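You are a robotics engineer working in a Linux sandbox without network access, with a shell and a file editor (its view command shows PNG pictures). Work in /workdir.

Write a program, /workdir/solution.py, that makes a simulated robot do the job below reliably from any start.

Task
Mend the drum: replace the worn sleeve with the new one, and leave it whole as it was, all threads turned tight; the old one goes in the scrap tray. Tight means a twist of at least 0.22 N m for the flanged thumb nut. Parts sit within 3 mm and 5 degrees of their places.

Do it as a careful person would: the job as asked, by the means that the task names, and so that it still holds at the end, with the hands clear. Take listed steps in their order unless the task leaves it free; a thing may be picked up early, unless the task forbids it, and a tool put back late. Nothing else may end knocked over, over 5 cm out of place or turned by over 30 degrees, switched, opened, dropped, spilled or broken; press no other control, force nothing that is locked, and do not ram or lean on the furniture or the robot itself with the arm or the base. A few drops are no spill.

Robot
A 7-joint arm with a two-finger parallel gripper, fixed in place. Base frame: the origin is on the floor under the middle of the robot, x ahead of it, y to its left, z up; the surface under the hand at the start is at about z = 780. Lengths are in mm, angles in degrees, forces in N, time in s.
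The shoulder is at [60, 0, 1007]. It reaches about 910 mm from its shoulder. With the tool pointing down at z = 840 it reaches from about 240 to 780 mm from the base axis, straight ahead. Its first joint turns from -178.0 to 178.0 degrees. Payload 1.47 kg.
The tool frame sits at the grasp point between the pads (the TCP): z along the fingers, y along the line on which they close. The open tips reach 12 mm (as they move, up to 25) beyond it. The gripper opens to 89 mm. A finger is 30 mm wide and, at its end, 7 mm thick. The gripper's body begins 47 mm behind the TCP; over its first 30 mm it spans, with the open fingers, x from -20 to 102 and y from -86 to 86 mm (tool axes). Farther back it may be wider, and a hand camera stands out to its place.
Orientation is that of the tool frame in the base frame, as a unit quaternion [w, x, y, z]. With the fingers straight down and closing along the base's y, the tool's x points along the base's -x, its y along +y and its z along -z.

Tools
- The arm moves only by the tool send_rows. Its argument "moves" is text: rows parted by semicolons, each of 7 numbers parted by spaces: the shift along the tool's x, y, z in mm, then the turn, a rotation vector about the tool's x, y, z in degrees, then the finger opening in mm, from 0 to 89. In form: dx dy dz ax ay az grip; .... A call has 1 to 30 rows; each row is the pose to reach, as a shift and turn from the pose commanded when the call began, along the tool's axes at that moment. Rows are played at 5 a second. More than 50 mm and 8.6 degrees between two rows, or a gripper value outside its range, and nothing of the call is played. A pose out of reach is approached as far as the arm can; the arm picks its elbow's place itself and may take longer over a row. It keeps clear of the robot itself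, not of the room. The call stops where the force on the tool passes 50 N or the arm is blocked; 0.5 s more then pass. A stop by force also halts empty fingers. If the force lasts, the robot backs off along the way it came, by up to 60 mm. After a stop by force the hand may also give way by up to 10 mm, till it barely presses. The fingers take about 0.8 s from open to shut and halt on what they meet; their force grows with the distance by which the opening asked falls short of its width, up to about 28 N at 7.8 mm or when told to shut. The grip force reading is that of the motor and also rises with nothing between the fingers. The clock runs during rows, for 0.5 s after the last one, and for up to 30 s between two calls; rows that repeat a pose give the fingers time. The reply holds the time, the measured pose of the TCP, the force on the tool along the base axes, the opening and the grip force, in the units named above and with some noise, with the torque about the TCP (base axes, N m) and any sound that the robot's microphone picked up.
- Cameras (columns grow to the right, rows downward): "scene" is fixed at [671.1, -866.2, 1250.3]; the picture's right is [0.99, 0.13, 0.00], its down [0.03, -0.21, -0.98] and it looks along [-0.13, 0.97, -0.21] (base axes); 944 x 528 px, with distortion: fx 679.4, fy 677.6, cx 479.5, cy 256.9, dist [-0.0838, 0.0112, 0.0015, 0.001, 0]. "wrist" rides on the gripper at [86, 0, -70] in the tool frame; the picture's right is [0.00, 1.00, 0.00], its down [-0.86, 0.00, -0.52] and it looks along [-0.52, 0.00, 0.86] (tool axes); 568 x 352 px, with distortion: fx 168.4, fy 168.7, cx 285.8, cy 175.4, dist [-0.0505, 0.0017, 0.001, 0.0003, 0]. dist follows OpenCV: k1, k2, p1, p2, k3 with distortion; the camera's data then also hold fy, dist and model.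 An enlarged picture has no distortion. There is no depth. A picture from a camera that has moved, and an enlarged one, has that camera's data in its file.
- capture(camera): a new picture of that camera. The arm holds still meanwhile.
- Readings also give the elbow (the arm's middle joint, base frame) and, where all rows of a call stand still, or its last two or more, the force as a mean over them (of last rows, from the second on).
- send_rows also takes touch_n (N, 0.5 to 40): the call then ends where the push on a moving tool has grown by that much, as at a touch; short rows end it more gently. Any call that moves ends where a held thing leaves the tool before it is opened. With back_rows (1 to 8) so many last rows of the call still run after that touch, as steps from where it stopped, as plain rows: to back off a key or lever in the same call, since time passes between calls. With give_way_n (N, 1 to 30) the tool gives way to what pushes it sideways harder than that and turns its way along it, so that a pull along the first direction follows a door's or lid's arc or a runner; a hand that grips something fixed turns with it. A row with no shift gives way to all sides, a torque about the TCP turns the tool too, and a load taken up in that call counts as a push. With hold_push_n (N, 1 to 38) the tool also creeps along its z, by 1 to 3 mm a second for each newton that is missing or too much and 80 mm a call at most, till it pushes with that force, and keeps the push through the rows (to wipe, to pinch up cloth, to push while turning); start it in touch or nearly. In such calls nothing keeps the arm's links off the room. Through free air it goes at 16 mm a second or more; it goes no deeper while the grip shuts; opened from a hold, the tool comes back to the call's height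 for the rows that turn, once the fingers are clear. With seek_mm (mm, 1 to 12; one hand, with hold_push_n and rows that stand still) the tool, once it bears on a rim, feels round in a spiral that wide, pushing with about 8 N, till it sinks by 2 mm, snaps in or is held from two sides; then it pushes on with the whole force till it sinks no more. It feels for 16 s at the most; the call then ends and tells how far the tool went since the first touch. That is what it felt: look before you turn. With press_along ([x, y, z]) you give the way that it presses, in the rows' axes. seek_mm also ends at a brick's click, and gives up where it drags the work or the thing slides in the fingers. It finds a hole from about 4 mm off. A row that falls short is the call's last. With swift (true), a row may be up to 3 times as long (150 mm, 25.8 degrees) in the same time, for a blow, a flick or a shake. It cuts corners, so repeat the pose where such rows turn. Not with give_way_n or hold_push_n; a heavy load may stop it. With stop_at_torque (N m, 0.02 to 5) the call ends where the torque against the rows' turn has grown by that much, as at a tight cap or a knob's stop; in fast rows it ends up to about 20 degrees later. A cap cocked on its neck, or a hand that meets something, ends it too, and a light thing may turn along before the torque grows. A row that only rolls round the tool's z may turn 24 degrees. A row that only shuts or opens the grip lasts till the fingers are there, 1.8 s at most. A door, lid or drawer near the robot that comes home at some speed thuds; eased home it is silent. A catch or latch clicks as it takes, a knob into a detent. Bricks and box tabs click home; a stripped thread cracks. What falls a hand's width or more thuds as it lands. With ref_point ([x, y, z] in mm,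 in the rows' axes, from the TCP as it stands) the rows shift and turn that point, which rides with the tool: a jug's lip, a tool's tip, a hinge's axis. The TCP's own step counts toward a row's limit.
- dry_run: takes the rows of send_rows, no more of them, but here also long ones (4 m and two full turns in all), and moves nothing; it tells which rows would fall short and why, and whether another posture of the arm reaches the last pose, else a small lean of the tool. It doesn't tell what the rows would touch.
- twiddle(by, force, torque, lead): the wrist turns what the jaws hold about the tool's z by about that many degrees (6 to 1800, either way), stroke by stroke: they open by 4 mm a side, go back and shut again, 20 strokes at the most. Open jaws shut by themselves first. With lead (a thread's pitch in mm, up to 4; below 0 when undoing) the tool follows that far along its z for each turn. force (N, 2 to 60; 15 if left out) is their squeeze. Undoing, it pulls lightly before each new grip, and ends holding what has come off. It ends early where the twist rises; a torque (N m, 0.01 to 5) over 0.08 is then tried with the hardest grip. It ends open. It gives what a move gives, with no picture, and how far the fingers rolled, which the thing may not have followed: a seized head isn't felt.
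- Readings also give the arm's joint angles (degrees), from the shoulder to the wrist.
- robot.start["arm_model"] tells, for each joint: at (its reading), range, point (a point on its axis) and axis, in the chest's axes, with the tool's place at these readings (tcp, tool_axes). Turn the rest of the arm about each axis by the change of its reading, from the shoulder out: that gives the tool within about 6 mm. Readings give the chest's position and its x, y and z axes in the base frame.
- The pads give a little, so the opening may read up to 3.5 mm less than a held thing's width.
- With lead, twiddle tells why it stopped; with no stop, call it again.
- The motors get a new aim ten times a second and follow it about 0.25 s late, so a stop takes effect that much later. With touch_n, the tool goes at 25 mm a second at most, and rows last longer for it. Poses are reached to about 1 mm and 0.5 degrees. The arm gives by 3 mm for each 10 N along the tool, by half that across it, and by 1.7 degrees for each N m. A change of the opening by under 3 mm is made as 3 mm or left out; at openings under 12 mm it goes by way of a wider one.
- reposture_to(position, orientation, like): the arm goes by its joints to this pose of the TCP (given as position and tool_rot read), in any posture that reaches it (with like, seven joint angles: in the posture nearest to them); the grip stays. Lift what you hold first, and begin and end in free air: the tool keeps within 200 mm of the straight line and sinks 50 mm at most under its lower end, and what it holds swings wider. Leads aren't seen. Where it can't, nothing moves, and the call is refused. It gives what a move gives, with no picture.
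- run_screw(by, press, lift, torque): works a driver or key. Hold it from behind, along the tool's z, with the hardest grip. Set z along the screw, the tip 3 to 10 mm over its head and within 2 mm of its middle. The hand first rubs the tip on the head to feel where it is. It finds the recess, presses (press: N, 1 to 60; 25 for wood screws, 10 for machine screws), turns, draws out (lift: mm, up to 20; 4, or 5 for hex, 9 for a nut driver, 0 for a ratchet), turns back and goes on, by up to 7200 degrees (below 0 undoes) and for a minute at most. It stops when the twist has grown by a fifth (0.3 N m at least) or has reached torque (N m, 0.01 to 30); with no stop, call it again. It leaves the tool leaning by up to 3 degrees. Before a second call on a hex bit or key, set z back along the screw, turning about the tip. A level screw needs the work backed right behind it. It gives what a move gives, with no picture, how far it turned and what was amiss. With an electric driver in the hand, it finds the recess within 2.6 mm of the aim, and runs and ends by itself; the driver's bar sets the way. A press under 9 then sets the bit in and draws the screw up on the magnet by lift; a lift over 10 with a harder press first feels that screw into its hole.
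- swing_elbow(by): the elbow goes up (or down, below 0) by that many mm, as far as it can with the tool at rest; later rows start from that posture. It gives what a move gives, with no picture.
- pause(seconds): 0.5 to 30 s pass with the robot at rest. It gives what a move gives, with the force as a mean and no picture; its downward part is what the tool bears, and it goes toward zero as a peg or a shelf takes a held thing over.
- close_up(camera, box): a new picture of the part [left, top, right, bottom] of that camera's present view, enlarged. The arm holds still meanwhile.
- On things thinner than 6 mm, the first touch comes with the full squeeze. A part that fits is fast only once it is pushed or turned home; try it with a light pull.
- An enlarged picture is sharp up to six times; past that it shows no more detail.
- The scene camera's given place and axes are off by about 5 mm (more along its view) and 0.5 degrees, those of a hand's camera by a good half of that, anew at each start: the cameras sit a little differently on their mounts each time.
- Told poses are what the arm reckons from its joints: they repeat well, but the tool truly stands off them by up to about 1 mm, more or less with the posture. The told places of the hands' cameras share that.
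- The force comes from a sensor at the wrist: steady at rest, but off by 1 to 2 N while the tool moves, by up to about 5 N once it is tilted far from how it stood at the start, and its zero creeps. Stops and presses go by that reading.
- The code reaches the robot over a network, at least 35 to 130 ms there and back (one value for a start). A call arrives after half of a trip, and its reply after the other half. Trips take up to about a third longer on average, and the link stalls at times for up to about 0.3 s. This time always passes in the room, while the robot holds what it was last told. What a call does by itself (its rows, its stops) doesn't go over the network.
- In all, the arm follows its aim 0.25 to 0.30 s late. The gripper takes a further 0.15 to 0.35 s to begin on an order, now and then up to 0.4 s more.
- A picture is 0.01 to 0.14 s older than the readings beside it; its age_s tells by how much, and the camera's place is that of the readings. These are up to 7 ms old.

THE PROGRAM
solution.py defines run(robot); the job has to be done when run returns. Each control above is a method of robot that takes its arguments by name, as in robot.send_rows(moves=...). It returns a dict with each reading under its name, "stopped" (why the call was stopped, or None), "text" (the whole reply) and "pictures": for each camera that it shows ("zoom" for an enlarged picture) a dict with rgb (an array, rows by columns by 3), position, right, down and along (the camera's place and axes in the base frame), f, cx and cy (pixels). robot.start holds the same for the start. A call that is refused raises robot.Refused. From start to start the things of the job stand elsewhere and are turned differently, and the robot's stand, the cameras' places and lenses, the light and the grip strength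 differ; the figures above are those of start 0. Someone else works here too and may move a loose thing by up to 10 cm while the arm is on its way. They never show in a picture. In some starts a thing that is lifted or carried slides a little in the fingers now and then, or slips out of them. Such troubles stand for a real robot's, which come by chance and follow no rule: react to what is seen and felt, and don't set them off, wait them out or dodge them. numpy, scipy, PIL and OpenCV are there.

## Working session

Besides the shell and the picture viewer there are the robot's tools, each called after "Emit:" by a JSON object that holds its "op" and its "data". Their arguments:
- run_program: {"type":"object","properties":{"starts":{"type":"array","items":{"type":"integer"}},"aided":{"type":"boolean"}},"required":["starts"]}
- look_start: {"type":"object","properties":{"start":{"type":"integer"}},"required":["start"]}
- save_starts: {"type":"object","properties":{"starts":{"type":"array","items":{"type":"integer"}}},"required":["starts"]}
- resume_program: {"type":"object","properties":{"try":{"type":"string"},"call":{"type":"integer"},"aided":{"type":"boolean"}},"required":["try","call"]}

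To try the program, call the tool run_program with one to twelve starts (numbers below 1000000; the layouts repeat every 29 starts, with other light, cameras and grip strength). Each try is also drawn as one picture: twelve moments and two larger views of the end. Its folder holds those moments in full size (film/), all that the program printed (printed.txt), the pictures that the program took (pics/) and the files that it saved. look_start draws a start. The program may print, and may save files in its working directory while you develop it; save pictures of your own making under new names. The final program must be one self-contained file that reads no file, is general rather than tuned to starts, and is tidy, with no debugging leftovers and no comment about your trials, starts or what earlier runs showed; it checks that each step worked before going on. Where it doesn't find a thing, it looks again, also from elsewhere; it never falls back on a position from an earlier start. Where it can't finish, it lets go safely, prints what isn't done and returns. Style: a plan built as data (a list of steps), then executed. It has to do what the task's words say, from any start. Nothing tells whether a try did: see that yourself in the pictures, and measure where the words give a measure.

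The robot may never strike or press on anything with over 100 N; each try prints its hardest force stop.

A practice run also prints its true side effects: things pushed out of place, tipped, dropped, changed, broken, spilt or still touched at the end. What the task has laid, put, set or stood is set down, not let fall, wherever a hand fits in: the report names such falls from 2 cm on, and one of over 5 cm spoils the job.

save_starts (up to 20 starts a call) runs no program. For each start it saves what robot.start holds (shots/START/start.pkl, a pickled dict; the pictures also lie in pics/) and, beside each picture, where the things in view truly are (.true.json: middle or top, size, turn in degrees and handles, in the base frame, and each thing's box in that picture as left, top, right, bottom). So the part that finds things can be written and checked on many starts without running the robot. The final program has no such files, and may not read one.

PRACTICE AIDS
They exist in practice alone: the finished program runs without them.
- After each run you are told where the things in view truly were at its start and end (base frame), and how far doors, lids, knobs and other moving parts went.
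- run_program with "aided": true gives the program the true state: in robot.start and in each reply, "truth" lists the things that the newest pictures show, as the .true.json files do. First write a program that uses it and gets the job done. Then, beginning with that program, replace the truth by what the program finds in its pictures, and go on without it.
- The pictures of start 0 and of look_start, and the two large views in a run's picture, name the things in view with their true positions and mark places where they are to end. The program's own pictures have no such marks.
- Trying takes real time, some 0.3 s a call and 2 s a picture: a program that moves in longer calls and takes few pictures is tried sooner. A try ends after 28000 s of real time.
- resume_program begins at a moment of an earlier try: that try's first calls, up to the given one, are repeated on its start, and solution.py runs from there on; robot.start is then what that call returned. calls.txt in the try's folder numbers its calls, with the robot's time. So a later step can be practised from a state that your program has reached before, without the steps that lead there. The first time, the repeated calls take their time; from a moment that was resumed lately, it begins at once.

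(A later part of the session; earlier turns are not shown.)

```bash
cd /workdir && cat build.sh ed.py lg.sh && wc -l src/* && cat src/a_head.py src/b_view.py src/c_arm.py
```

```text
#!/bin/bash
cd /workdir
python3 - "$1" <<'P'
import glob,sys
s='\n\n'.join(open(f).read().rstrip('\n')+'\n' for f in sorted(glob.glob('src/[a-y]*.py')))
if sys.argv[1]!='final': s+=open('src/z_dev.py').read()
if sys.argv[1] not in ('final','dev'): s+=open(sys.argv[1]).read()
open('solution.py','w').write(s)
P
python3 -c "import solution" && wc -l solution.py; python3 -m pyflakes solution.py 2>/dev/null | head
def edit(f,*pairs):
    s=open(f).read()
    for a,b in pairs:
        if isinstance(a,tuple):
            i=s.index(a[0]); j=s.index(a[1],i) if a[1] else len(s); s=s[:i]+b+s[j:]
        else:
            assert s.count(a)==1,(f,a,s.count(a)); s=s.replace(a,b)
    open(f,'w').write(s)
#!/bin/bash
# lg.sh run from to
awk -v a=$2 -v b=$3 '$1+0>=a && $1+0<=b' /workdir/runs/$1/log.txt | sed -E 's/ +/ /g; s/\. send //; s/ j3=-?[0-9]+//; s/(\.[0-9])0([] ])/\1\2/g; s/ zoom//; s/ tilt0//' | grep -v -E '>(fetch|sight_part|sight_arbor|has_slid|note_hold|take|put_aside|look_from)|<(sight_part|go_to_arbor|fetch|sight_arbor|look_from)|arbor block.*hand' | cut -c1-${4:-150}
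   78 src/a_head.py
   80 src/b_view.py
  188 src/c_arm.py
   85 src/d_map.py
  134 src/e_parts.py
  197 src/f_bench.py
  490 src/g_job.py
   67 src/z_dev.py
 1319 total
"""Replaces the worn sleeve of a sanding drum. Lengths are in mm, angles in degrees."""
import functools
import itertools
from dataclasses import dataclass

import cv2
import numpy as np
from scipy import ndimage, optimize
from scipy.spatial.transform import Rotation

TABLE = 780.0
BLOCK_SIDE, BLOCK_TOP = 120.0, TABLE + 24
TRAY_SIDE, TRAY_FLOOR, TRAY_RIM = 130.0, TABLE + 4, TABLE + 35
SEAT, ARBOR_TIP = TABLE + 30, TABLE + 173
SHOULDER = TABLE + 144  # Where the arbor narrows to its thread.
PITCH, THREAD = 1.0, 7.3  # The nut rises by THREAD until it is free.
HOVER = ARBOR_TIP + 43
TIGHT = 0.34  # N m; well over the twist that is asked for.
CAMERA = np.array([86.0, 0.0, -70.0])
GRIP = np.array([0.0, 0.0, 10.0])  # The point between the pads that lies on a held part's axis.
UP = np.array([0.0, 0.0, 1.0])
FLAT = np.array([1.0, 1.0, 0.0])

# Hue and its spread for the colours of the job.
HUES = {'yellow': (49, 13), 'blue': (217, 20), 'red': (9, 11), 'orange': (16, 11),
        'brass': (42, 13), 'green': (168, 42), 'beige': (38, 25)}


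def turn(vector):
    """Rotation matrix of a rotation vector."""
    return Rotation.from_rotvec(vector, degrees=True).as_matrix()


def turn_vector(matrix):
    return Rotation.from_matrix(matrix).as_rotvec(degrees=True)


def lean(heading, tilt=0.0):
    """Tool orientation with the camera's side toward heading and the hand leaning that way."""
    angles = np.stack(np.broadcast_arrays(heading, tilt), -1)
    return Rotation.from_euler('ZY', angles, degrees=True).as_matrix() * [1, -1, -1]


def toward(heading):
    angle = np.radians(heading)
    return np.stack([np.cos(angle), np.sin(angle), 0 * angle], -1)


def bearing(vector):
    return np.degrees(np.arctan2(vector[..., 1], vector[..., 0]))


def wrap(angle):
    return (angle + 180) % 360 - 180


def at_height(point, z):
    return point * FLAT + z * UP


def length(vector):
    return np.linalg.norm(vector, axis=-1)


def grid(middle, reach, step, z):
    """Points of a level square round middle; y grows with the rows and x with the columns."""
    ticks = np.arange(-int(reach / step), int(reach / step) + 1) * step
    x, y = np.meshgrid(middle[0] + ticks, middle[1] + ticks)
    return np.stack([x, y, np.full(x.shape, float(z))], -1)


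def best_of(candidates, scores):
    index = np.unravel_index(np.argmax(scores), scores.shape)
    return candidates[index], scores[index]


class Trouble(Exception):
    """A step did not work out; it may be tried again."""
class View:
    """An undistorted picture together with the place and axes of its camera."""

    def __init__(self, picture):
        self.rgb = np.ascontiguousarray(picture['rgb'])
        self.lens = np.array([[picture['f'], 0, picture['cx']],
                              [0, picture.get('fy', picture['f']), picture['cy']], [0, 0, 1.0]])
        if 'dist' in picture:
            self.rgb = cv2.undistort(self.rgb, self.lens, np.array(picture['dist'], float))
        self.told_place = np.array(picture['position'], float)
        self.told_axes = Rotation.from_matrix(
            np.array([picture['right'], picture['down'], picture['along']]).T).as_matrix()
        self.place, self.axes = self.told_place, self.told_axes
        self.tints, self.fields = {}, {}

    def remount(self, mount):
        """Correct the camera's pose by a shift and a turn along its own axes."""
        self.place = self.told_place + self.told_axes @ mount[:3]
        self.axes = self.told_axes @ turn(mount[3:])
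        return self

    def project(self, points):
        seen = (points - self.place) @ self.axes @ self.lens.T
        return np.where(seen[..., 2:] > 1, seen[..., :2] / np.maximum(seen[..., 2:], 1), -99.0)

    def sample(self, image, points):
        """Values of a picture-sized image where the points appear, 0 outside of it."""
        pixels = self.project(points)
        return ndimage.map_coordinates(image, [pixels[..., 1], pixels[..., 0]], np.float32, order=1)

    def tint(self, colour):
        """How strongly each pixel has the colour, from 0 to 1."""
        if colour not in self.tints:
            hsv = cv2.cvtColor(cv2.GaussianBlur(self.rgb.astype(np.float32), (0, 0), 0.7), cv2.COLOR_RGB2HSV)
            hue, spread = HUES[colour]
            strength = hsv[..., 1] * hsv[..., 2] / (hsv[..., 2] + 10)
            self.tints[colour] = strength * np.exp(-0.5 * (wrap(hsv[..., 0] - hue) / spread) ** 4)
        return self.tints[colour]

    def gradient(self):
        """The colour gradient as complex numbers at twice its angle, and its energy."""
        shade = np.sqrt(self.rgb.astype(np.float32) + 10)
        dx, dy = (ndimage.gaussian_filter(shade, (1, 1, 0), order) for order in ((0, 1, 0), (1, 0, 0)))
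        return ((dx + 1j * dy) ** 2).sum(-1), (dx ** 2 + dy ** 2).sum(-1)

    def crests(self):
        """The gradient along the very crests of the edges, of about unit size."""
        field = ndimage.gaussian_filter(self.gradient[0], 0.7)
        size, angle = np.abs(field), np.angle(field) / 2
        beside = [ndimage.map_coordinates(size, np.indices(size.shape) + way * np.array([np.sin(angle), np.cos(angle)]), order=1)
                  for way in (-1.5, 1.5)]
        return field / (size + 4 * np.percentile(size, 25) + 0.004) * (size > np.maximum(*beside))

    def edges(self, blur, sharp):
        """The gradient, evened out so that faint edges count nearly as much as strong ones."""
        if (blur, sharp) not in self.fields:
            if sharp:
                self.fields[blur, sharp] = ndimage.gaussian_filter(self.crests, blur) * blur / 0.6
            else:
                field, energy = (ndimage.gaussian_filter(image, blur) for image in self.gradient)
                self.fields[blur, sharp] = field / (energy + 2 * np.percentile(energy, 25) + 0.004)
        return self.fields[blur, sharp]

    def wall_tint(self, colour, feet, radius, height):
        """Mean tint on the near wall of upright cylinders, less the tint just beside them."""
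        facing = bearing(self.place - feet)
        image = self.tint(colour)
        on = [self.sample(image, feet + radius * toward(facing + angle) + share * height * UP)
              for angle in (-45, 0, 45) for share in (0.2, 0.5, 0.8)]
        beside = [self.sample(image, feet + 1.4 * radius * toward(facing + angle) + height / 2 * UP)
                  for angle in (-90, 90)]
        return np.maximum(np.mean(on, 0) - np.mean(beside, 0), 0)


def drum_score(views, feet):
    """How well a yellow sleeve above a blue one shows at each of the places."""
    return np.mean([np.sqrt(view.wall_tint('yellow', at_height(feet, 898), 25, 32)
                            * view.wall_tint('blue', at_height(feet, 854), 25, 32)) for view in views], 0)
class Chain:
    """Kinematics of the arm with its elbow up, for batches of poses."""

    def __init__(self, start):
        model = start['arm_model']
        chest = np.array(start['chest position'])
        self.at = np.array(model['at'])
        self.points = np.array(model['point']) + chest
        self.axes = np.array(model['axis']) / length(np.array(model['axis']))[:, None]
        self.tcp = np.array(model['tcp']) + chest
        self.tool = Rotation.from_matrix(np.array(model['tool_axes']).T).as_matrix()
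        self.shoulder = self.points[0]

    def forward(self, joints):
        """Joint points, joint axes, TCP and tool axes."""
        turned = np.tile(np.eye(3), (len(joints), 1, 1))
        place = before = self.shoulder
        points, axes = [], []
        for point, axis, angle in zip(self.points, self.axes, (joints - self.at).T):
            place, before = place + turned @ (point - before), point
            points.append(place)
            axes.append(turned @ axis)
            turned = turned @ turn(angle[:, None] * axis)
        return np.stack(points, 1), np.stack(axes, 1), place + turned @ (self.tcp - before), turned @ self.tool

    def solve(self, place, axes):
        """Joint angles for the poses, and which of them are reached."""
        place, axes = np.reshape(place, (-1, 3)), np.reshape(axes, (-1, 3, 3))
        joints = np.tile([0.0, 20, 0, 80, 0, 70, 0], (len(place), 1))
        joints[:, 0] = bearing(place - 247 * axes[:, :, 2] - self.shoulder)
        joints[:, 6] = wrap(joints[:, 0] - bearing(axes[:, :, 0]))
        free = [0, 1, 3, 4, 5, 6]
        for _ in range(16):
            points, hinges, tcp, tool = self.forward(joints)
            error = np.hstack([(place - tcp) / 300, np.radians(turn_vector(axes @ tool.transpose(0, 2, 1)))])
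            effect = np.concatenate([np.cross(hinges, tcp[:, None] - points) / 300, hinges], 2)[:, free]
            step = np.linalg.solve(effect @ effect.transpose(0, 2, 1) + 1e-3 * np.eye(6), effect @ error[..., None])
            joints[:, free] += np.degrees(step / np.maximum(1, np.abs(step).max(1, keepdims=True) / 0.4))[..., 0]
        joints[:, 4:] = wrap(joints[:, 4:])
        return joints, length(error) < 3e-3


class Arm:
    """Moves the tool in base coordinates and keeps the latest readings."""

    def __init__(self, robot):
        self.robot = robot
        self.chain = Chain(robot.start)
        self.opening = 89.0
        self.note(robot.start)
        self.accept()

    def note(self, reply):
        self.place = np.array(reply['position'], float)
        self.axes = Rotation.from_quat(np.roll(reply['tool_rot'], -1)).as_matrix()
        self.force = np.array(reply.get('mean force') or reply['ft_force'], float)
        self.torque = np.array(reply['wrist_torque'], float)
        self.width = reply['gripper_width']
        self.joints = np.array(reply['joint angles'], float)
        self.stopped = reply.get('stopped')

    def accept(self):
        """Take the measured pose as the one that the next rows count from."""
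        self.aim, self.aim_axes = self.place, self.axes

    def play(self, poses, **options):
        """Go through the poses, one row each. False if the call was stopped."""
        for first in range(0, len(poses), 21):
            batch = poses[first:first + 21]
            rows = [[*(place - self.aim) @ self.aim_axes, *turn_vector(self.aim_axes.T @ axes)] for place, axes in batch]
            if not self.send(rows, *batch[-1], **options):
                return False
        return True

    def send(self, rows, place, axes, **options):
        text = '; '.join(' '.join(f'{value:.2f}' for value in [*row, self.opening]) for row in rows)
        self.note(self.robot.send_rows(moves=text, **options))
        self.aim, self.aim_axes = place, axes
        if self.stopped:
            self.accept()
        return not self.stopped

    def follow(self, corners, step=45.0, rest=0, **options):
        """Go through the poses along straight lines, and stand still for some rows at the end."""
        poses = []
        for (here, axes), (there, goal) in itertools.pairwise([(self.aim, self.aim_axes), *corners]):
            swing = turn_vector(axes.T @ goal)
            count = int(max(length(there - here) / step, length(swing) / 8.2)) + 1
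            poses += [(here + (there - here) * k / count, axes @ turn(swing * k / count)) for k in range(1, count + 1)]
        return self.play(poses + poses[-1:] * rest, **options)

    def move(self, place, axes=None, **options):
        return self.follow([(place, self.aim_axes if axes is None else axes)], **options)

    def settle(self, place, axes, slack=0.5):
        """Go to the pose through free air, and correct what the readings show to be left."""
        self.move(place, axes, rest=2)
        for _ in range(3):
            if length(place - self.place) < slack and length(turn_vector(axes.T @ self.axes)) < 0.6 * slack:
                break
            self.accept()
            self.move(place, axes, rest=2)

    def go_level(self, z, step=5.0, **options):
        """Move the TCP straight up or down."""
        return self.move(at_height(self.aim, z), step=step, **options)

    def feel(self):
        """The force on the tool at rest."""
        self.move(self.aim, rest=2)
        return self.force

    def ease(self, unloaded):
        """Give way sideways until what is held no longer presses on the arbor."""
        for _ in range(4):
            push = (self.feel() - unloaded) * FLAT
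            if length(push) < 2:
                break
            self.move(self.aim + push * min(0.15, 1.5 / length(push)))

    def roll(self, by, advance=0.0, step=23.5, **options):
        """Turn clockwise about the tool's z while going along it."""
        count = int(abs(by) / step) + 1
        rows = [[0, 0, advance * k / count, 0, 0, by * k / count] for k in range(1, count + 1)]
        return self.send(rows, self.aim + advance * self.aim_axes[:, 2], self.aim_axes @ turn(by * UP), **options)

    def set_opening(self, opening):
        self.opening = opening
        self.move(self.aim)

    def repose(self, place, axes):
        """Go to the pose by the joints, ending with the elbow up. False if the robot refuses."""
        like = self.chain.solve(place, axes)[0][0]
        try:
            self.note(self.robot.reposture_to(position=place.tolist(), like=like.tolist(),
                                              orientation=np.roll(Rotation.from_matrix(axes).as_quat(), 1).tolist()))
        except self.robot.Refused:
            return False
        self.accept()
        return True


class Eye:
    """The wrist camera."""

    def __init__(self, arm):
        picture = arm.robot.start['pictures']['wrist']
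        first = View(picture)
        self.arm, self.lens, self.distortion = arm, first.lens, np.array(picture['dist'], float)
        self.size = np.array(first.rgb.shape[1::-1])
        self.place, self.axes = (first.place - arm.place) @ arm.axes, arm.axes.T @ first.axes
        self.mount = np.zeros(6)

    def look(self, target=None, reach=0.0, load=()):
        """The whole view, or an enlarged one of what lies within reach of the target."""
        if target is None:
            picture = self.arm.robot.capture(camera='wrist')['pictures']['wrist']
        else:
            middle = ((target - self.arm.place) @ self.arm.axes - self.place) @ self.axes
            ways = np.array([way for way in itertools.product((-1, 0, 1), repeat=3) if any(way)])
            ball = middle + reach * ways / length(ways)[:, None]
            rays = np.clip(ball / np.maximum(ball[:, 2:], 1), [-2, -1.3, 1], [2, 1.3, 1])
            pixels = cv2.projectPoints(rays, np.zeros(3), np.zeros(3), self.lens, self.distortion)[0][:, 0]
            box = [*np.clip(pixels.min(0), 0, self.size - 41), *np.clip(pixels.max(0), 40, self.size - 1)]
            picture = self.arm.robot.close_up(camera='wrist', box=[int(value) for value in box])['pictures']['zoom']
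        view = View(picture).remount(self.mount)
        view.sight = open_sight(view, self.arm, load)
        return view

    def calibrate(self, views, part, guess):
        """Find how the camera sits on its mount from views of one upright part; gives that part's foot."""
        mark = 0.7 * part.height * UP
        for reach in (16, 6, 4):
            marks = [view.project(locate(view, part, guess, reach)[0] + mark) for view in views]

            def misses(unknown):
                foot = np.append(unknown[6:], guess[2])
                off = [(view.remount(unknown[:6]).project(foot + mark) - pixel) * length(foot - view.place) / view.lens[0, 0]
                       for view, pixel in zip(views, marks)]
                return np.concatenate([*off, unknown[:3] / 12, unknown[3:6]])

            fit = optimize.least_squares(misses, [*self.mount, *guess[:2]], loss='soft_l1', f_scale=0.4)
            self.mount, guess = fit.x[:6], np.append(fit.x[6:], guess[2])
            spread = np.abs(misses(fit.x)[:-6]).max()
        if spread > 2:
            self.mount = np.zeros(6)
            raise Trouble('the views of the drum do not agree')
        return guess
```

```bash
cd /workdir && cat src/d_map.py src/e_parts.py
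```

```text
def hand_points(opening):
    """Points on the outline of the hand and its camera, in tool axes."""
    half, tip = opening / 2, np.interp(opening, [30, 50, 66, 89], [25.5, 23.5, 20, 12.5])
    knuckle = np.interp(opening, [0, 89], [62, 86])

    def box(x0, x1, z0, z1):
        return [(x0, z0), (x1, z0), (x1, z1), (x0, z1)]

    solids = [([(-16, tip - 41), (16, tip - 41), (16, tip - 2), (14, tip), (-14, tip), (-16, tip - 2)], half, half + 8),
              (box(-10, 10, tip - 55, tip - 14), half + 15, half + 15),
              (box(-9, 9, -50, tip - 52), half + 22, half + 30),
              (box(-8, 8, -72, -47), 58, knuckle),
              ([(-21, -47), (29, -47), (29, -85), (38, -120), (38, -160), (-38, -160), (-33, -100), (-23, -80)], 0, 51),
              (box(-56, -33, -118, -81), 0, 17),
              ([(75, -80), (97, -66), (109, -86), (87, -101), (37, -130)], 0, 15)]
    points = []
    for corners, inner, outer in solids:
        corners = np.array(corners, float)
        for a, b in zip(corners, np.roll(corners, 1, 0)):
            for x, z in np.linspace(a, b, int(length(b - a) / 10) + 1, endpoint=False):
                points += [(x, side * y, z) for y in np.linspace(inner, outer, int((outer - inner) / 11 + 1.9))
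                           for side in (-1, 1)]
    return np.unique(points, axis=0)


def open_sight(view, arm, load=()):
    """Mask of the pixels of a wrist picture that the hand and its load do not hide."""
    points = hand_points(arm.width)
    points = np.vstack([points[(points[:, 2] > -100) & (points[:, 0] < 40)], *load]) @ arm.axes.T + arm.place
    mask = np.ones(view.rgb.shape[:2], np.float32)
    for pixel, depth in zip(view.project(points), (points - view.place) @ view.axes[:, 2]):
        if depth > 10:
            cv2.circle(mask, pixel.astype(int).tolist(), int(8 * view.lens[0, 0] / depth), 0, -1)
    return mask


class Relief:
    """Height of all that stands round a place, and the bare table there, from overlapping pictures."""
    CELL = 5.0
    REACH = 520.0
    LEVELS = np.arange(0.0, 281.0, 5.0)

    def __init__(self, pairs, middle):
        self.cells = grid(middle, self.REACH, self.CELL, TABLE)
        shape = (len(self.LEVELS), *self.cells.shape[:2])
        empty, surface = np.zeros(shape, np.int16), np.zeros(shape, np.int16)
        for one, other in pairs:
            lookup = self.match(one, other)
            for k, level in enumerate(self.LEVELS):
                stretch = (one.place[2] - TABLE) / (one.place[2] - TABLE - level)
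                above = level - lookup(one.place + (self.cells - one.place) * stretch)
                empty[k] += above > (15 if k else 80)
                surface[k] += np.abs(above) <= 15
        self.table = (surface[0] >= 2) & (surface[0] > 3 * empty[0])
        levels = self.LEVELS[:, None, None]
        lowest_air = np.where((empty >= 2) & (empty > surface), levels, self.LEVELS[-1] + 15).min(0)
        highest_solid = np.where((surface >= 3) & (surface > empty), levels, 0).max(0)
        self.height = ndimage.median_filter(np.maximum(lowest_air, highest_solid) - 12, 3)

    @staticmethod
    def match(one, other, step=2.0):
        """Stereo: gives for a point of the table's plane the height of what the first view sees there."""
        base = length((other.place - one.place) * FLAT)
        along = (other.place - one.place) * FLAT / base
        frame = np.array([along, np.cross(UP, along), UP])
        plane = at_height(one.place, TABLE) + grid([0, 0], 700, step, 0) @ frame
        textures = []
        for view in (one, other):
            grey = view.sample(np.log(view.rgb.mean(-1) + 15), plane)
            detail = cv2.GaussianBlur(grey, (0, 0), 0.8) - cv2.GaussianBlur(grey, (0, 0), 4)
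            detail /= np.sqrt(cv2.GaussianBlur(detail ** 2, (0, 0), 3) + 1e-4)
            textures.append(np.clip(128 + 30 * detail * view.sample(view.sight, plane), 0, 255).astype(np.uint8))
        matcher = cv2.StereoSGBM_create(-32, 112, 7, P1=600, P2=6000, disp12MaxDiff=1, preFilterCap=63,
                                        uniquenessRatio=8, speckleWindowSize=100, speckleRange=1,
                                        mode=cv2.STEREO_SGBM_MODE_HH4)
        shift = matcher.compute(*textures) / 16 * step
        valid = ((shift >= -32 * step) & (one.sample(one.sight, plane) > 0.99)
                 & (other.sample(other.sight, plane - shift[..., None] * along) > 0.99))
        heights = np.where(valid, (one.place[2] - TABLE) * shift / np.maximum(base + shift, 1), np.nan)
        heights -= np.median(heights[np.abs(heights) < 30]) if np.any(np.abs(heights) < 30) else 0

        def lookup(points):
            index = (points - plane[0, 0]) @ frame.T / step
            return ndimage.map_coordinates(heights, [index[..., 1], index[..., 0]], order=0, cval=np.nan)
        return lookup
@dataclass(frozen=True)
class Hold:
    """A grip on an upright part: the hand's lean, and how far the grip point is over the foot and off the axis."""
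    tilt: float
    level: float
    aside: float = 0.0

    def offset(self, heading):
        return self.level * UP + self.aside * toward(heading)


@dataclass(eq=False)
class Part:
    """A round part. Its rims are (radius, height); foot and axis tell where it is."""
    name: str
    colour: str | None
    rims: tuple
    radius: float
    bore: float
    hold: Hold = None
    foot: np.ndarray = None
    axis: np.ndarray = None

    @property
    def height(self):
        return self.rims[-1][1]

    @property
    def girth(self):
        return max(self.rims)[0]

    @property
    def opening(self):
        return 2 * self.radius + 15

    @property
    def middle(self):
        return self.foot + self.height / 2 * self.axis


def make_parts():
    sleeve = dict(rims=((24.7, 0), (24.7, 32)), radius=25, bore=6.7, hold=Hold(40, 28))
    ring = dict(rims=((19.1, 0), (20, 0.9), (20, 11.1), (19.1, 12)), radius=20, bore=7, hold=Hold(40, 22))
    nut = dict(rims=((20.8, 0), (20.8, 3.2), (17.1, 10), (17.1, 19.7)), radius=17, bore=4, hold=Hold(0, 21))
    parts = [Part('worn sleeve', 'beige', **sleeve), Part('lower ring', None, **ring),
             Part('blue sleeve', 'blue', **sleeve), Part('upper ring', None, **ring),
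             Part('yellow sleeve', 'yellow', **sleeve), Part('nut', 'brass', **nut),
             Part('new sleeve', 'red', **sleeve)]
    return {part.name: part for part in parts}


def outline(part, feet, axes, eye):
    """Points and directions of a part's edges for many poses, and which of them face the eye."""
    feet, axes = feet[:, None], np.broadcast_to(axes, feet.shape)[:, None]
    level = np.sum((eye - feet) * axes, -1, keepdims=True)
    out = eye - feet - level * axes
    away = np.maximum(length(out)[..., None], 1e-6)
    near = out / away
    side = np.cross(axes, near)
    points, directions, shown = [], [], []

    def circle(radius, z, count, wall):
        angle = np.linspace(0, 2 * np.pi, count, endpoint=False)[:, None]
        points.append(feet + z * axes + radius * (np.cos(angle) * near + np.sin(angle) * side))
        directions.append((np.cos(angle) * side - np.sin(angle) * near) * 2 * np.pi * radius / count)
        over_face = (z == part.height) * (level - z) - (z == 0) * level
        face = np.clip(2 * radius * over_face / away - 0.3, 0, 1)
        shown.append(np.maximum(face, wall & (np.cos(angle) * away > radius)))

    for rim in part.rims:
        circle(*rim, 36, True)
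    circle(part.bore, np.where(level > 0, part.height, 0), 16, False)
    for (radius, bottom), (upper, top) in itertools.pairwise(part.rims):
        cosine = np.minimum(radius / away, 1)
        for sign in (-1, 1) if radius == upper else ():
            rim = feet + radius * (cosine * near + sign * np.sqrt(1 - cosine ** 2) * side)
            points.append(rim + np.linspace(bottom, top, 7)[1:-1, None] * axes)
            directions.append(np.broadcast_to(axes * (top - bottom) / 5, points[-1].shape))
            shown.append(np.repeat(cosine < 1, 5, 1))
    return np.concatenate(points, 1), np.concatenate(directions, 1), np.concatenate(shown, 1)[..., 0]


def edge_score(view, part, feet, axes, slack, sharp=False, summed=False):
    """How well the picture's edges follow the part's outline, for many poses: up to 1 unless summed."""
    pixels_per_mm = view.lens[0, 0] / max(np.median((feet - view.place) @ view.axes[:, 2]), 50)
    field = view.edges(round(max(slack * pixels_per_mm, 0.6), 1), sharp)
    axes, scores = np.broadcast_to(axes, feet.shape), []
    for first in range(0, len(feet), 2000):
        points, directions, shown = outline(part, feet[first:first + 2000], axes[first:first + 2000], view.place)
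        pixels = view.project(points)
        run = (view.project(points + directions) - pixels) @ [1, 1j]
        found = ndimage.map_coordinates(field, [pixels[..., 1], pixels[..., 0]], order=1)
        weight = shown * np.abs(run) * length(points - view.place) + 1e-9
        match = -np.real(found * np.exp(-2j * np.angle(run)))
        scores.append(np.sum((match - 0.08) * weight, 1) if summed else np.average(match, 1, weight))
    return np.concatenate(scores)


def locate(view, part, guess, reach):
    """Foot of an upright part within reach of the guess, and how sure that is, from 0 to 1."""
    feet = grid(guess, reach, 2.0, guess[2]).reshape(-1, 3)
    foot = feet[edge_score(view, part, feet, UP, 0.7).argmax()]
    for span, step in ((2.0, 0.5), (0.5, 0.1)):
        feet = grid(foot, span, step, foot[2]).reshape(-1, 3)
        foot = feet[edge_score(view, part, feet, UP, 0.6, sharp=True).argmax()]
    return foot, edge_score(view, part, foot[None], UP, 0.5)[0]


def locate_in_hand(view, part, foot, heading):
    """Foot of a held part that should be upright at that foot, and how far it has tipped toward the heading."""
    pose, frame, middle = np.zeros(4), turn(heading * UP), foot + part.height / 2 * UP
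    for spans, counts, slack in (((10, 0, 12, 24), (11, 1, 25, 13), 0.6), ((3, 1, 1, 4), (9, 5, 7, 9), 0.35),
                                 ((0.8, 0.2, 0.3, 1.5), (7, 3, 5, 7), 0.25)):
        poses = pose + list(itertools.product(*(np.linspace(-s, s, n) for s, n in zip(spans, counts))))
        axes = turn(np.outer(poses[:, 3], frame[:, 1])) @ UP
        feet = middle + poses[:, :3] @ frame.T - part.height / 2 * axes
        likely = 1 - length(poses / [100, 1000, 150, 250])
        best = (edge_score(view, part, feet, axes, slack, sharp=True, summed=True) * likely).argmax()
        pose = poses[best]
    return feet[best], pose[3], edge_score(view, part, feet[[best]], axes[best], 0.4)[0]


def find_square(views, colour, side, guess, reach):
    """Middle and turn of a level square of the colour, and how clearly it stands out."""
    plane = grid(guess, reach + side, 3.0, guess[2])
    seen = sum(view.sample(view.sight, plane) for view in views)
    tint = sum(view.sample(view.sight * view.tint(colour), plane) for view in views) / np.maximum(seen, 1)
    allowed, found = length(plane - guess) <= reach, []
    for angle in range(0, 90, 3):
        beyond = np.abs(grid([0, 0], side, 3.0, 0) @ turn(angle * UP)).max(-1) - side / 2
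        inner, outer = (beyond > -12) & (beyond <= 0), (beyond > 0) & (beyond < 12)
        middle, score = best_of(plane, cv2.filter2D(tint, -1, inner / inner.sum() - outer / outer.sum()) - ~allowed)
        found.append((middle, angle, score))
    return max(found, key=lambda entry: entry[2])
```

```bash
cd /workdir && cat src/f_bench.py src/z_dev.py
```

```text
def beyond_square(points, middle, angle, side):
    """How far the points lie outside a level square; below 0 inside it."""
    over = np.abs((points - middle) @ turn(angle * UP))[..., :2] - side / 2
    return length(np.maximum(over, 0)) + np.minimum(over.max(-1), 0)


def beyond_cylinder(points, foot, axis, radius, height):
    level = (points - foot) @ axis
    aside = length(points - foot - level[..., None] * axis) - radius
    return np.hypot(np.maximum(aside, 0), np.maximum(np.abs(level - height / 2) - height / 2, 0))


def suits_arbor(part, hold, level):
    """Whether the part can be brought down the arbor to that level with that hold."""
    if not part.hold.tilt:
        return abs(hold.tilt) < 2.5 and abs(hold.aside) < 1.5 and hold.level < part.hold.level + 5
    hand = (hand_points(2 * part.radius) - GRIP) @ lean(0, hold.tilt).T + hold.offset(0)
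    return hand[:, 2].min() > -3 and length(hand[hand[:, 2] < ARBOR_TIP + 5 - level] * FLAT).min() > 9


@dataclass
class Grasp:
    """The tool's axes for a hold on a part at that foot, and the room that is left round the hand."""
    foot: np.ndarray
    hold: Hold
    axes: np.ndarray
    room: float = 0.0
    cost: float = 0.0

    def place(self, foot):
        """Where the TCP is when the part stands at that foot."""
        return foot + self.hold.offset(bearing(self.axes[:, 0])) - self.axes @ GRIP


class Bench:
    """What is known of the things on the table, and where the hand fits between them."""

    def __init__(self, chain):
        self.chain = chain
        self.parts = make_parts()
        self.stack = list(self.parts.values())[:-1]
        self.collar = Part('collar', None, ((22, 0), (22, 5), (21.3, 6)), radius=22, bore=6)
        self.arbor = self.tray = self.relief = None
        self.block_turn = self.tray_turn = 0.0

    def stack_top(self):
        return SEAT + sum(part.height for part in self.stack)

    def set_arbor(self, place):
        self.arbor, level = at_height(place, TABLE), BLOCK_TOP
        for part in [self.collar, *self.stack]:
            part.foot, part.axis = at_height(place, level), UP
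            level += part.height

    def loose_parts(self):
        return [part for part in self.parts.values() if part.foot is not None and part not in self.stack]

    def ground(self, points):
        """Height of what a part would stand on at the points."""
        return np.select([beyond_square(points, self.arbor, self.block_turn, BLOCK_SIDE) < 0,
                          beyond_square(points, self.tray, self.tray_turn, TRAY_SIDE) < 0],
                         [BLOCK_TOP, TRAY_FLOOR], TABLE)

    def set_relief(self, relief):
        """Keep the relief as the map of all that is not a thing of the job."""
        cells, height = relief.cells, relief.height
        known = (height < 65) & ((beyond_square(cells, self.arbor, self.block_turn, BLOCK_SIDE) < 18)
                                 | (beyond_square(cells, self.tray, self.tray_turn, TRAY_SIDE) < 20))
        known |= length(cells - self.arbor) < 50
        for part in self.loose_parts():
            known |= (length((cells - part.middle) * FLAT) < 45) & (TABLE + height < part.middle[2] + 45)
        height = np.where(known | (height < 20), -1, ndimage.grey_closing(height, 9) + 8)
        levels = np.arange(0, height.max() + 60, relief.CELL)
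        self.relief = relief
        self.distance = ndimage.distance_transform_edt(levels[:, None, None] > height, relief.CELL)
        top = ndimage.binary_opening(ndimage.binary_closing(relief.table | known | (height > 0), iterations=2), iterations=3)
        self.from_edge = ndimage.distance_transform_edt(top, relief.CELL)

    def room(self, points, skip=()):
        """Free distance round the points. That to the job's own things counts more, as they are known better."""
        index = (points - self.relief.cells[0, 0]) / self.relief.CELL
        other = ndimage.map_coordinates(self.distance, np.moveaxis(index, -1, 0)[::-1], order=1, mode='nearest')
        z = points[..., 2]
        block = np.maximum(beyond_square(points, self.arbor, self.block_turn, BLOCK_SIDE), 0)
        wall = np.maximum(np.abs(beyond_square(points, self.tray, self.tray_turn, TRAY_SIDE) + 2) - 5, 0)
        own = [np.hypot(block, np.maximum(z - BLOCK_TOP, 0)), np.hypot(wall, np.maximum(z - TRAY_RIM, 0))]
        if 'drum' not in skip:
            own.append(beyond_cylinder(points, self.arbor, UP, 8, ARBOR_TIP - TABLE))
            own.append(beyond_cylinder(points, self.arbor, UP, 25, self.stack_top() - TABLE))
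        own += [beyond_cylinder(points, part.foot, part.axis, part.girth, part.height)
                for part in self.loose_parts() if part not in skip]
        return np.minimum(other, 2.5 * np.min(own, 0))

    def arm_room(self, joints, opening, skip=(), load=(), lift=0.0):
        """Least room round the hand, its load and the forearm, for each set of joint angles."""
        points, hinges, tcp, tool = self.chain.forward(joints)
        hand = np.vstack([hand_points(opening), *load])
        tcp, wrist = tcp + np.outer(lift, UP), points[:, 5] + np.outer(lift, UP)
        balls = [(tcp - back * tool[:, :, 2], 38) for back in (185, 215, 245)]
        balls += [(wrist + aside * hinges[:, 5], 48) for aside in (-35, 0, 35)]
        balls += [(wrist - back * hinges[:, 4], 55) for back in (60, 120, 180, 240)]
        rooms = [self.room(middle, skip) - radius for middle, radius in balls]
        rooms = [np.where(middle[:, 2] - radius > TABLE + 320, 99, room) for room, (middle, radius) in zip(rooms, balls)]
        rooms.append(np.concatenate([self.room(tcp[k:k + 200, None] + hand @ tool[k:k + 200].transpose(0, 2, 1), skip).min(1)
                                     for k in range(0, len(tcp), 200)]))
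        return np.min(rooms, 0)

    def strain(self, points, axes):
        """Joint angles that bring the grip point to the points, and how awkward they are."""
        joints, reached = self.chain.solve(points - axes @ GRIP, axes)
        low, high = np.array([-150, -15, -90, 35, -85, 35, -130]), np.array([150, 80, 90, 128, 85, 135, 130])
        over = np.maximum(np.maximum(low - joints, joints - high), 0)
        return joints, np.where(reached & (over.max(1) < 22), (over ** 2).sum(1) / 30, np.inf)

    def swing(self, point, axes):
        """How far the camera's side is turned from the line between shoulder and point."""
        return wrap(bearing(axes[:, 0]) - bearing(point - self.chain.shoulder))

    def grasp(self, part, feet, hold, swing=None, costs=0.0, spacing=5, skip=()):
        """The best way for the hand to come straight down on the part at one of the feet, or None."""
        feet = np.reshape(feet, (-1, 3))
        swings = np.arange(-160, 161, spacing)
        headings = (bearing(feet - self.chain.shoulder)[:, None] + swings).ravel()
        detour = 0 * swings if swing is None else np.abs(swings - swing) / 35
        costs = ((costs + np.zeros(len(feet)))[:, None] + detour).ravel()
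        feet = np.repeat(feet, len(swings), 0)
        points, axes = feet + hold.offset(headings), lean(headings, hold.tilt)
        joints, strain = self.strain(points, axes)
        costs += strain + self.strain(at_height(points, HOVER), axes)[1]
        fit = np.flatnonzero(np.isfinite(costs))
        if not len(fit):
            return None
        room = self.arm_room(joints[fit], part.opening, (part, *skip))
        costs = costs[fit] + 600 / np.clip(room, 0.1, 50)
        best = costs.argmin()
        return Grasp(feet[fit[best]], hold, axes[fit[best]], room[best], costs[best]) if room[best] > 3 else None

    def arbor_grasp(self, part, level, hold):
        return self.grasp(part, at_height(self.arbor, level), hold, skip=['drum'])

    def tray_grasp(self, part, hold):
        return self.grasp(part, at_height(self.tray, TRAY_FLOOR), hold)

    def table_grasp(self, part, swing=None):
        """The grasp for a loose part: with its proper hold, or with another one where room is short."""
        best = self.grasp(part, part.foot, part.hold, swing)
        if best and best.room > 10:
            return best
        for tilt, aside, depth in itertools.product((40, 25, 10, 0, -15, -30), (0, -8, 8), (part.height / 2 + 4, 7)):
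            tips = turn([0, -abs(tilt), 0])[2] @ [14, 0, 13]
            grasp = self.grasp(part, part.foot, Hold(tilt, part.height - depth + tips, aside), swing,
                               15 + (100 + 8 * abs(tilt)) / depth)
            if grasp and (best is None or grasp.cost < best.cost):
                best = grasp
        return best

    def vantage(self, target, slant, swing):
        """A grip point and upright tool axes from which the camera sees the target that far off the vertical."""
        swings = np.arange(-135, 136, 15)
        headings = bearing(target - self.chain.shoulder) + swings
        axes = lean(headings)
        eyes = at_height(target, HOVER + 90)
        eyes = eyes + (eyes - target)[2] * np.tan(np.radians(slant)) * toward(headings)
        points = eyes + axes @ (GRIP - CAMERA)
        joints, strain = self.strain(points, axes)
        sight = self.room(np.linspace(target, eyes, 12)[3:], self.loose_parts()).min(0)
        costs = strain + np.abs(swings - swing) / 35 - np.minimum(sight, 60) / 3 + 1e3 * (self.arm_room(joints, 89) < 15)
        best = costs.argmin()
        return (points[best], axes[best]) if costs[best] < 500 else None

    def lanes(self):
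        """Points that the hand has yet to pass at the drum, at the tray and at the new sleeve."""
        worn, new = self.parts['worn sleeve'], self.parts['new sleeve']
        grasps = [self.arbor_grasp(worn, SEAT, worn.hold), worn in self.stack and self.tray_grasp(worn, worn.hold),
                  new in self.loose_parts() and self.grasp(new, new.foot, new.hold)]
        points = np.vstack([self.arbor] + [g.place(g.foot) + hand_points(new.opening) @ g.axes.T for g in grasps if g])
        return points[points[:, 2] < TABLE + 50]

    def free_spot(self, part, hold, swing):
        """The grasp at a bare spot of the table where the part is out of the way."""
        spots, from_edge = self.relief.cells[::5, ::5].reshape(-1, 3), self.from_edge[::5, ::5].ravel()
        gap = np.min([self.room(spots + 15 * UP, (part,)),
                      beyond_square(spots, self.arbor, self.block_turn, BLOCK_SIDE),
                      beyond_square(spots, self.tray, self.tray_turn, TRAY_SIDE),
                      *(length((spots - other.middle) * FLAT) - other.girth
                        for other in self.loose_parts() if other is not part)], 0)
        lane = length((spots[:, None] - self.lanes()) * FLAT).min(1)
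        over_things = self.room(np.linspace(self.arbor, spots, 12) + 100 * UP, ('drum',)).min(0) < 25
        costs = (length(spots - self.arbor) / 20 + 40 * (lane < 45) + 6 * over_things
                 - np.minimum(gap, 70) / 3 - np.minimum(from_edge, 150) / 5)
        order = [k for k in np.argsort(costs) if gap[k] > 45 and from_edge[k] > 65]
        for first in range(0, len(order), 100):
            some = order[first:first + 100]
            grasp = self.grasp(part, spots[some], hold, swing, costs[some], 20)
            if grasp and grasp.room > 15:
                return grasp
        return None


import pickle, traceback, functools, time
_run = run
_L = dict(f=None, depth=0, clock=0, shots=[], job=None, truth=[], calls=0, stack=[])
def _fmt(x):
    if isinstance(x, Part): return x.name
    if isinstance(x, Grasp): return 'G(%s h%.0f room%.0f c%.0f)' % (_fmt(x.foot) + _fmt(x.hold), bearing(x.axes[:, 0]), x.room, x.cost)
    if isinstance(x, Hold): return 'H%.1f/%.1f/%.1f' % (x.tilt, x.level, x.aside)
    if isinstance(x, np.ndarray):
        if x.shape == (3, 3): return 'h%.0f/t%.0f' % (bearing(x[:, 0]), np.degrees(np.arcsin(-x[2, 0])))
        return '[' + ' '.join('%.1f' % v if abs(x).max() > 1.01 else '%.2f' % v for v in x) + ']' if x.ndim == 1 and len(x) < 9 else '..'
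    if isinstance(x, (float, np.floating)): return '%.2f' % x
    if isinstance(x, (tuple, list)): return '(' + ' '.join(map(_fmt, x)) + ')' if len(x) < 7 else '..'
    if x is None or isinstance(x, (str, int, bool, np.bool_, np.integer)): return str(x)
    return '.'
def _log(*a):
    print('%6.1f #%d %s%s' % (_L['clock'], _L['calls'], ' ' * _L['depth'], ' '.join(map(_fmt, a))), file=_L['f'], flush=True)
def _wrap(fn, enter=True):
    @functools.wraps(fn)
    def w(*a, **k):
        if enter: _log('>' + fn.__name__, *a[1:])
        _L['depth'] += 1; _L['stack'].append(fn.__name__)
        try: r = fn(*a, **k)
        except Trouble as e:
            if not getattr(e, 'told', 0): e.told = 1; _log('TROUBLE', str(e)); _L['troubles'].append('%d %s' % (_L['clock'], str(e)[:70]))
            raise
        finally: _L['depth'] -= 1; _L['stack'].pop()
        if fn.__name__ == 'note_hold': _log(a[0].hold)
        if r is not None or not enter: _log('<' + fn.__name__, *[x for x in a if isinstance(x, Part)], r)
        return r
    return w
class _Robot:
    def __init__(s, r): s._r = r; s.start = r.start; s.Refused = r.Refused
    def __getattr__(s, n):
        def call(**k):
            if _L['clock'] > _LIMIT: raise SystemError('time limit')
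            r = getattr(s._r, n)(**k); _L['calls'] += 1
            _L['clock'] = r.get('clock', _L['clock'])
            if 'position' in r:
                _log('.', n[:4], len(k.get('moves', '').split(';')), *['%s=%s' % (a[:5], b) for a, b in k.items() if a in ('touch_n', 'stop_at_torque')], np.array(r['position']), 'F', np.array(r.get('mean force') or r['ft_force']) + 0., 'T%.2f w%.1f' % (r['wrist_torque'][2], r['gripper_width']), 'j3=%d' % r['joint angles'][2], (r['stopped'] or '').replace('the force on the tool changed by as much as was asked', 'touch').split(';')[0][8:], *[str(v) for a, v in r.items() if 'sound' in a or 'heard' in a])
            for cam, p in r.get('pictures', {}).items():
                j = _L['job']; a = j.arm
                T = [t for t in r.get('truth', []) if 'centre' in t]
                _L['shots'].append(dict(tag='/'.join(_L['stack']), pic=p, truth=r.get('truth'), place=a.place, axes=a.axes, width=a.width, mount=j.eye.mount, held=j.held and j.held.name, clock=_L['clock']))
                T = [t for t in T if t['name'].split()[-1] in ('sleeve', 'ring', 'nut', 'block')]
                if _L['stack'][-1:] in (['has_slid'], ['pick_up']): T = sorted(T, key=lambda t: length((np.array(t['centre']) - a.place) * [1, 1, .5]))[:1]
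                else: T = [t for t in T if t['name'] == 'arbor block']
                _log('PIC', len(_L['shots']) - 1, cam, *['%s %s tilt%s hand%s' % (t['name'], t['centre'], t['tilt'], _fmt((np.array(t['centre']) - a.place) @ a.axes)) for t in T])
            return r
        return call
for _n, _f in list(vars(Job).items()):
    if callable(_f) and _n not in ('__init__', 'swing', 'load', 'check_grip', 'rise', 'travel', 'close_on', 'descend'): setattr(Job, _n, _wrap(_f))
PLAN = [(getattr(Job, s[0].__name__), *s[1:]) for s in PLAN]
locate_in_hand = _wrap(locate_in_hand, False)
locate, find_square, Eye.calibrate = _wrap(locate, False), _wrap(find_square, False), _wrap(Eye.calibrate, False)
_init = Job.__init__
def _init2(s, r): _init(s, r); _L['job'] = s
Job.__init__ = _init2
_LIMIT = 1500
def run(robot):
    _L.update(f=open('log.txt', 'w'), shots=[], troubles=[], clock=0, calls=0)
    try: _run(_Robot(robot))
    except Exception: print(traceback.format_exc()[-500:]); _log(traceback.format_exc())
    j = _L['job']; _log('mount', j.eye.mount, 'cpu', time.process_time())
    if _L['troubles']: print(len(_L['troubles']), _L['troubles'][:4])
    pickle.dump(dict(start=robot.start, shots=_L['shots'], relief=j.bench.relief and j.bench.relief.__dict__, mount=j.eye.mount), open('shots.pkl', 'wb'))
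```

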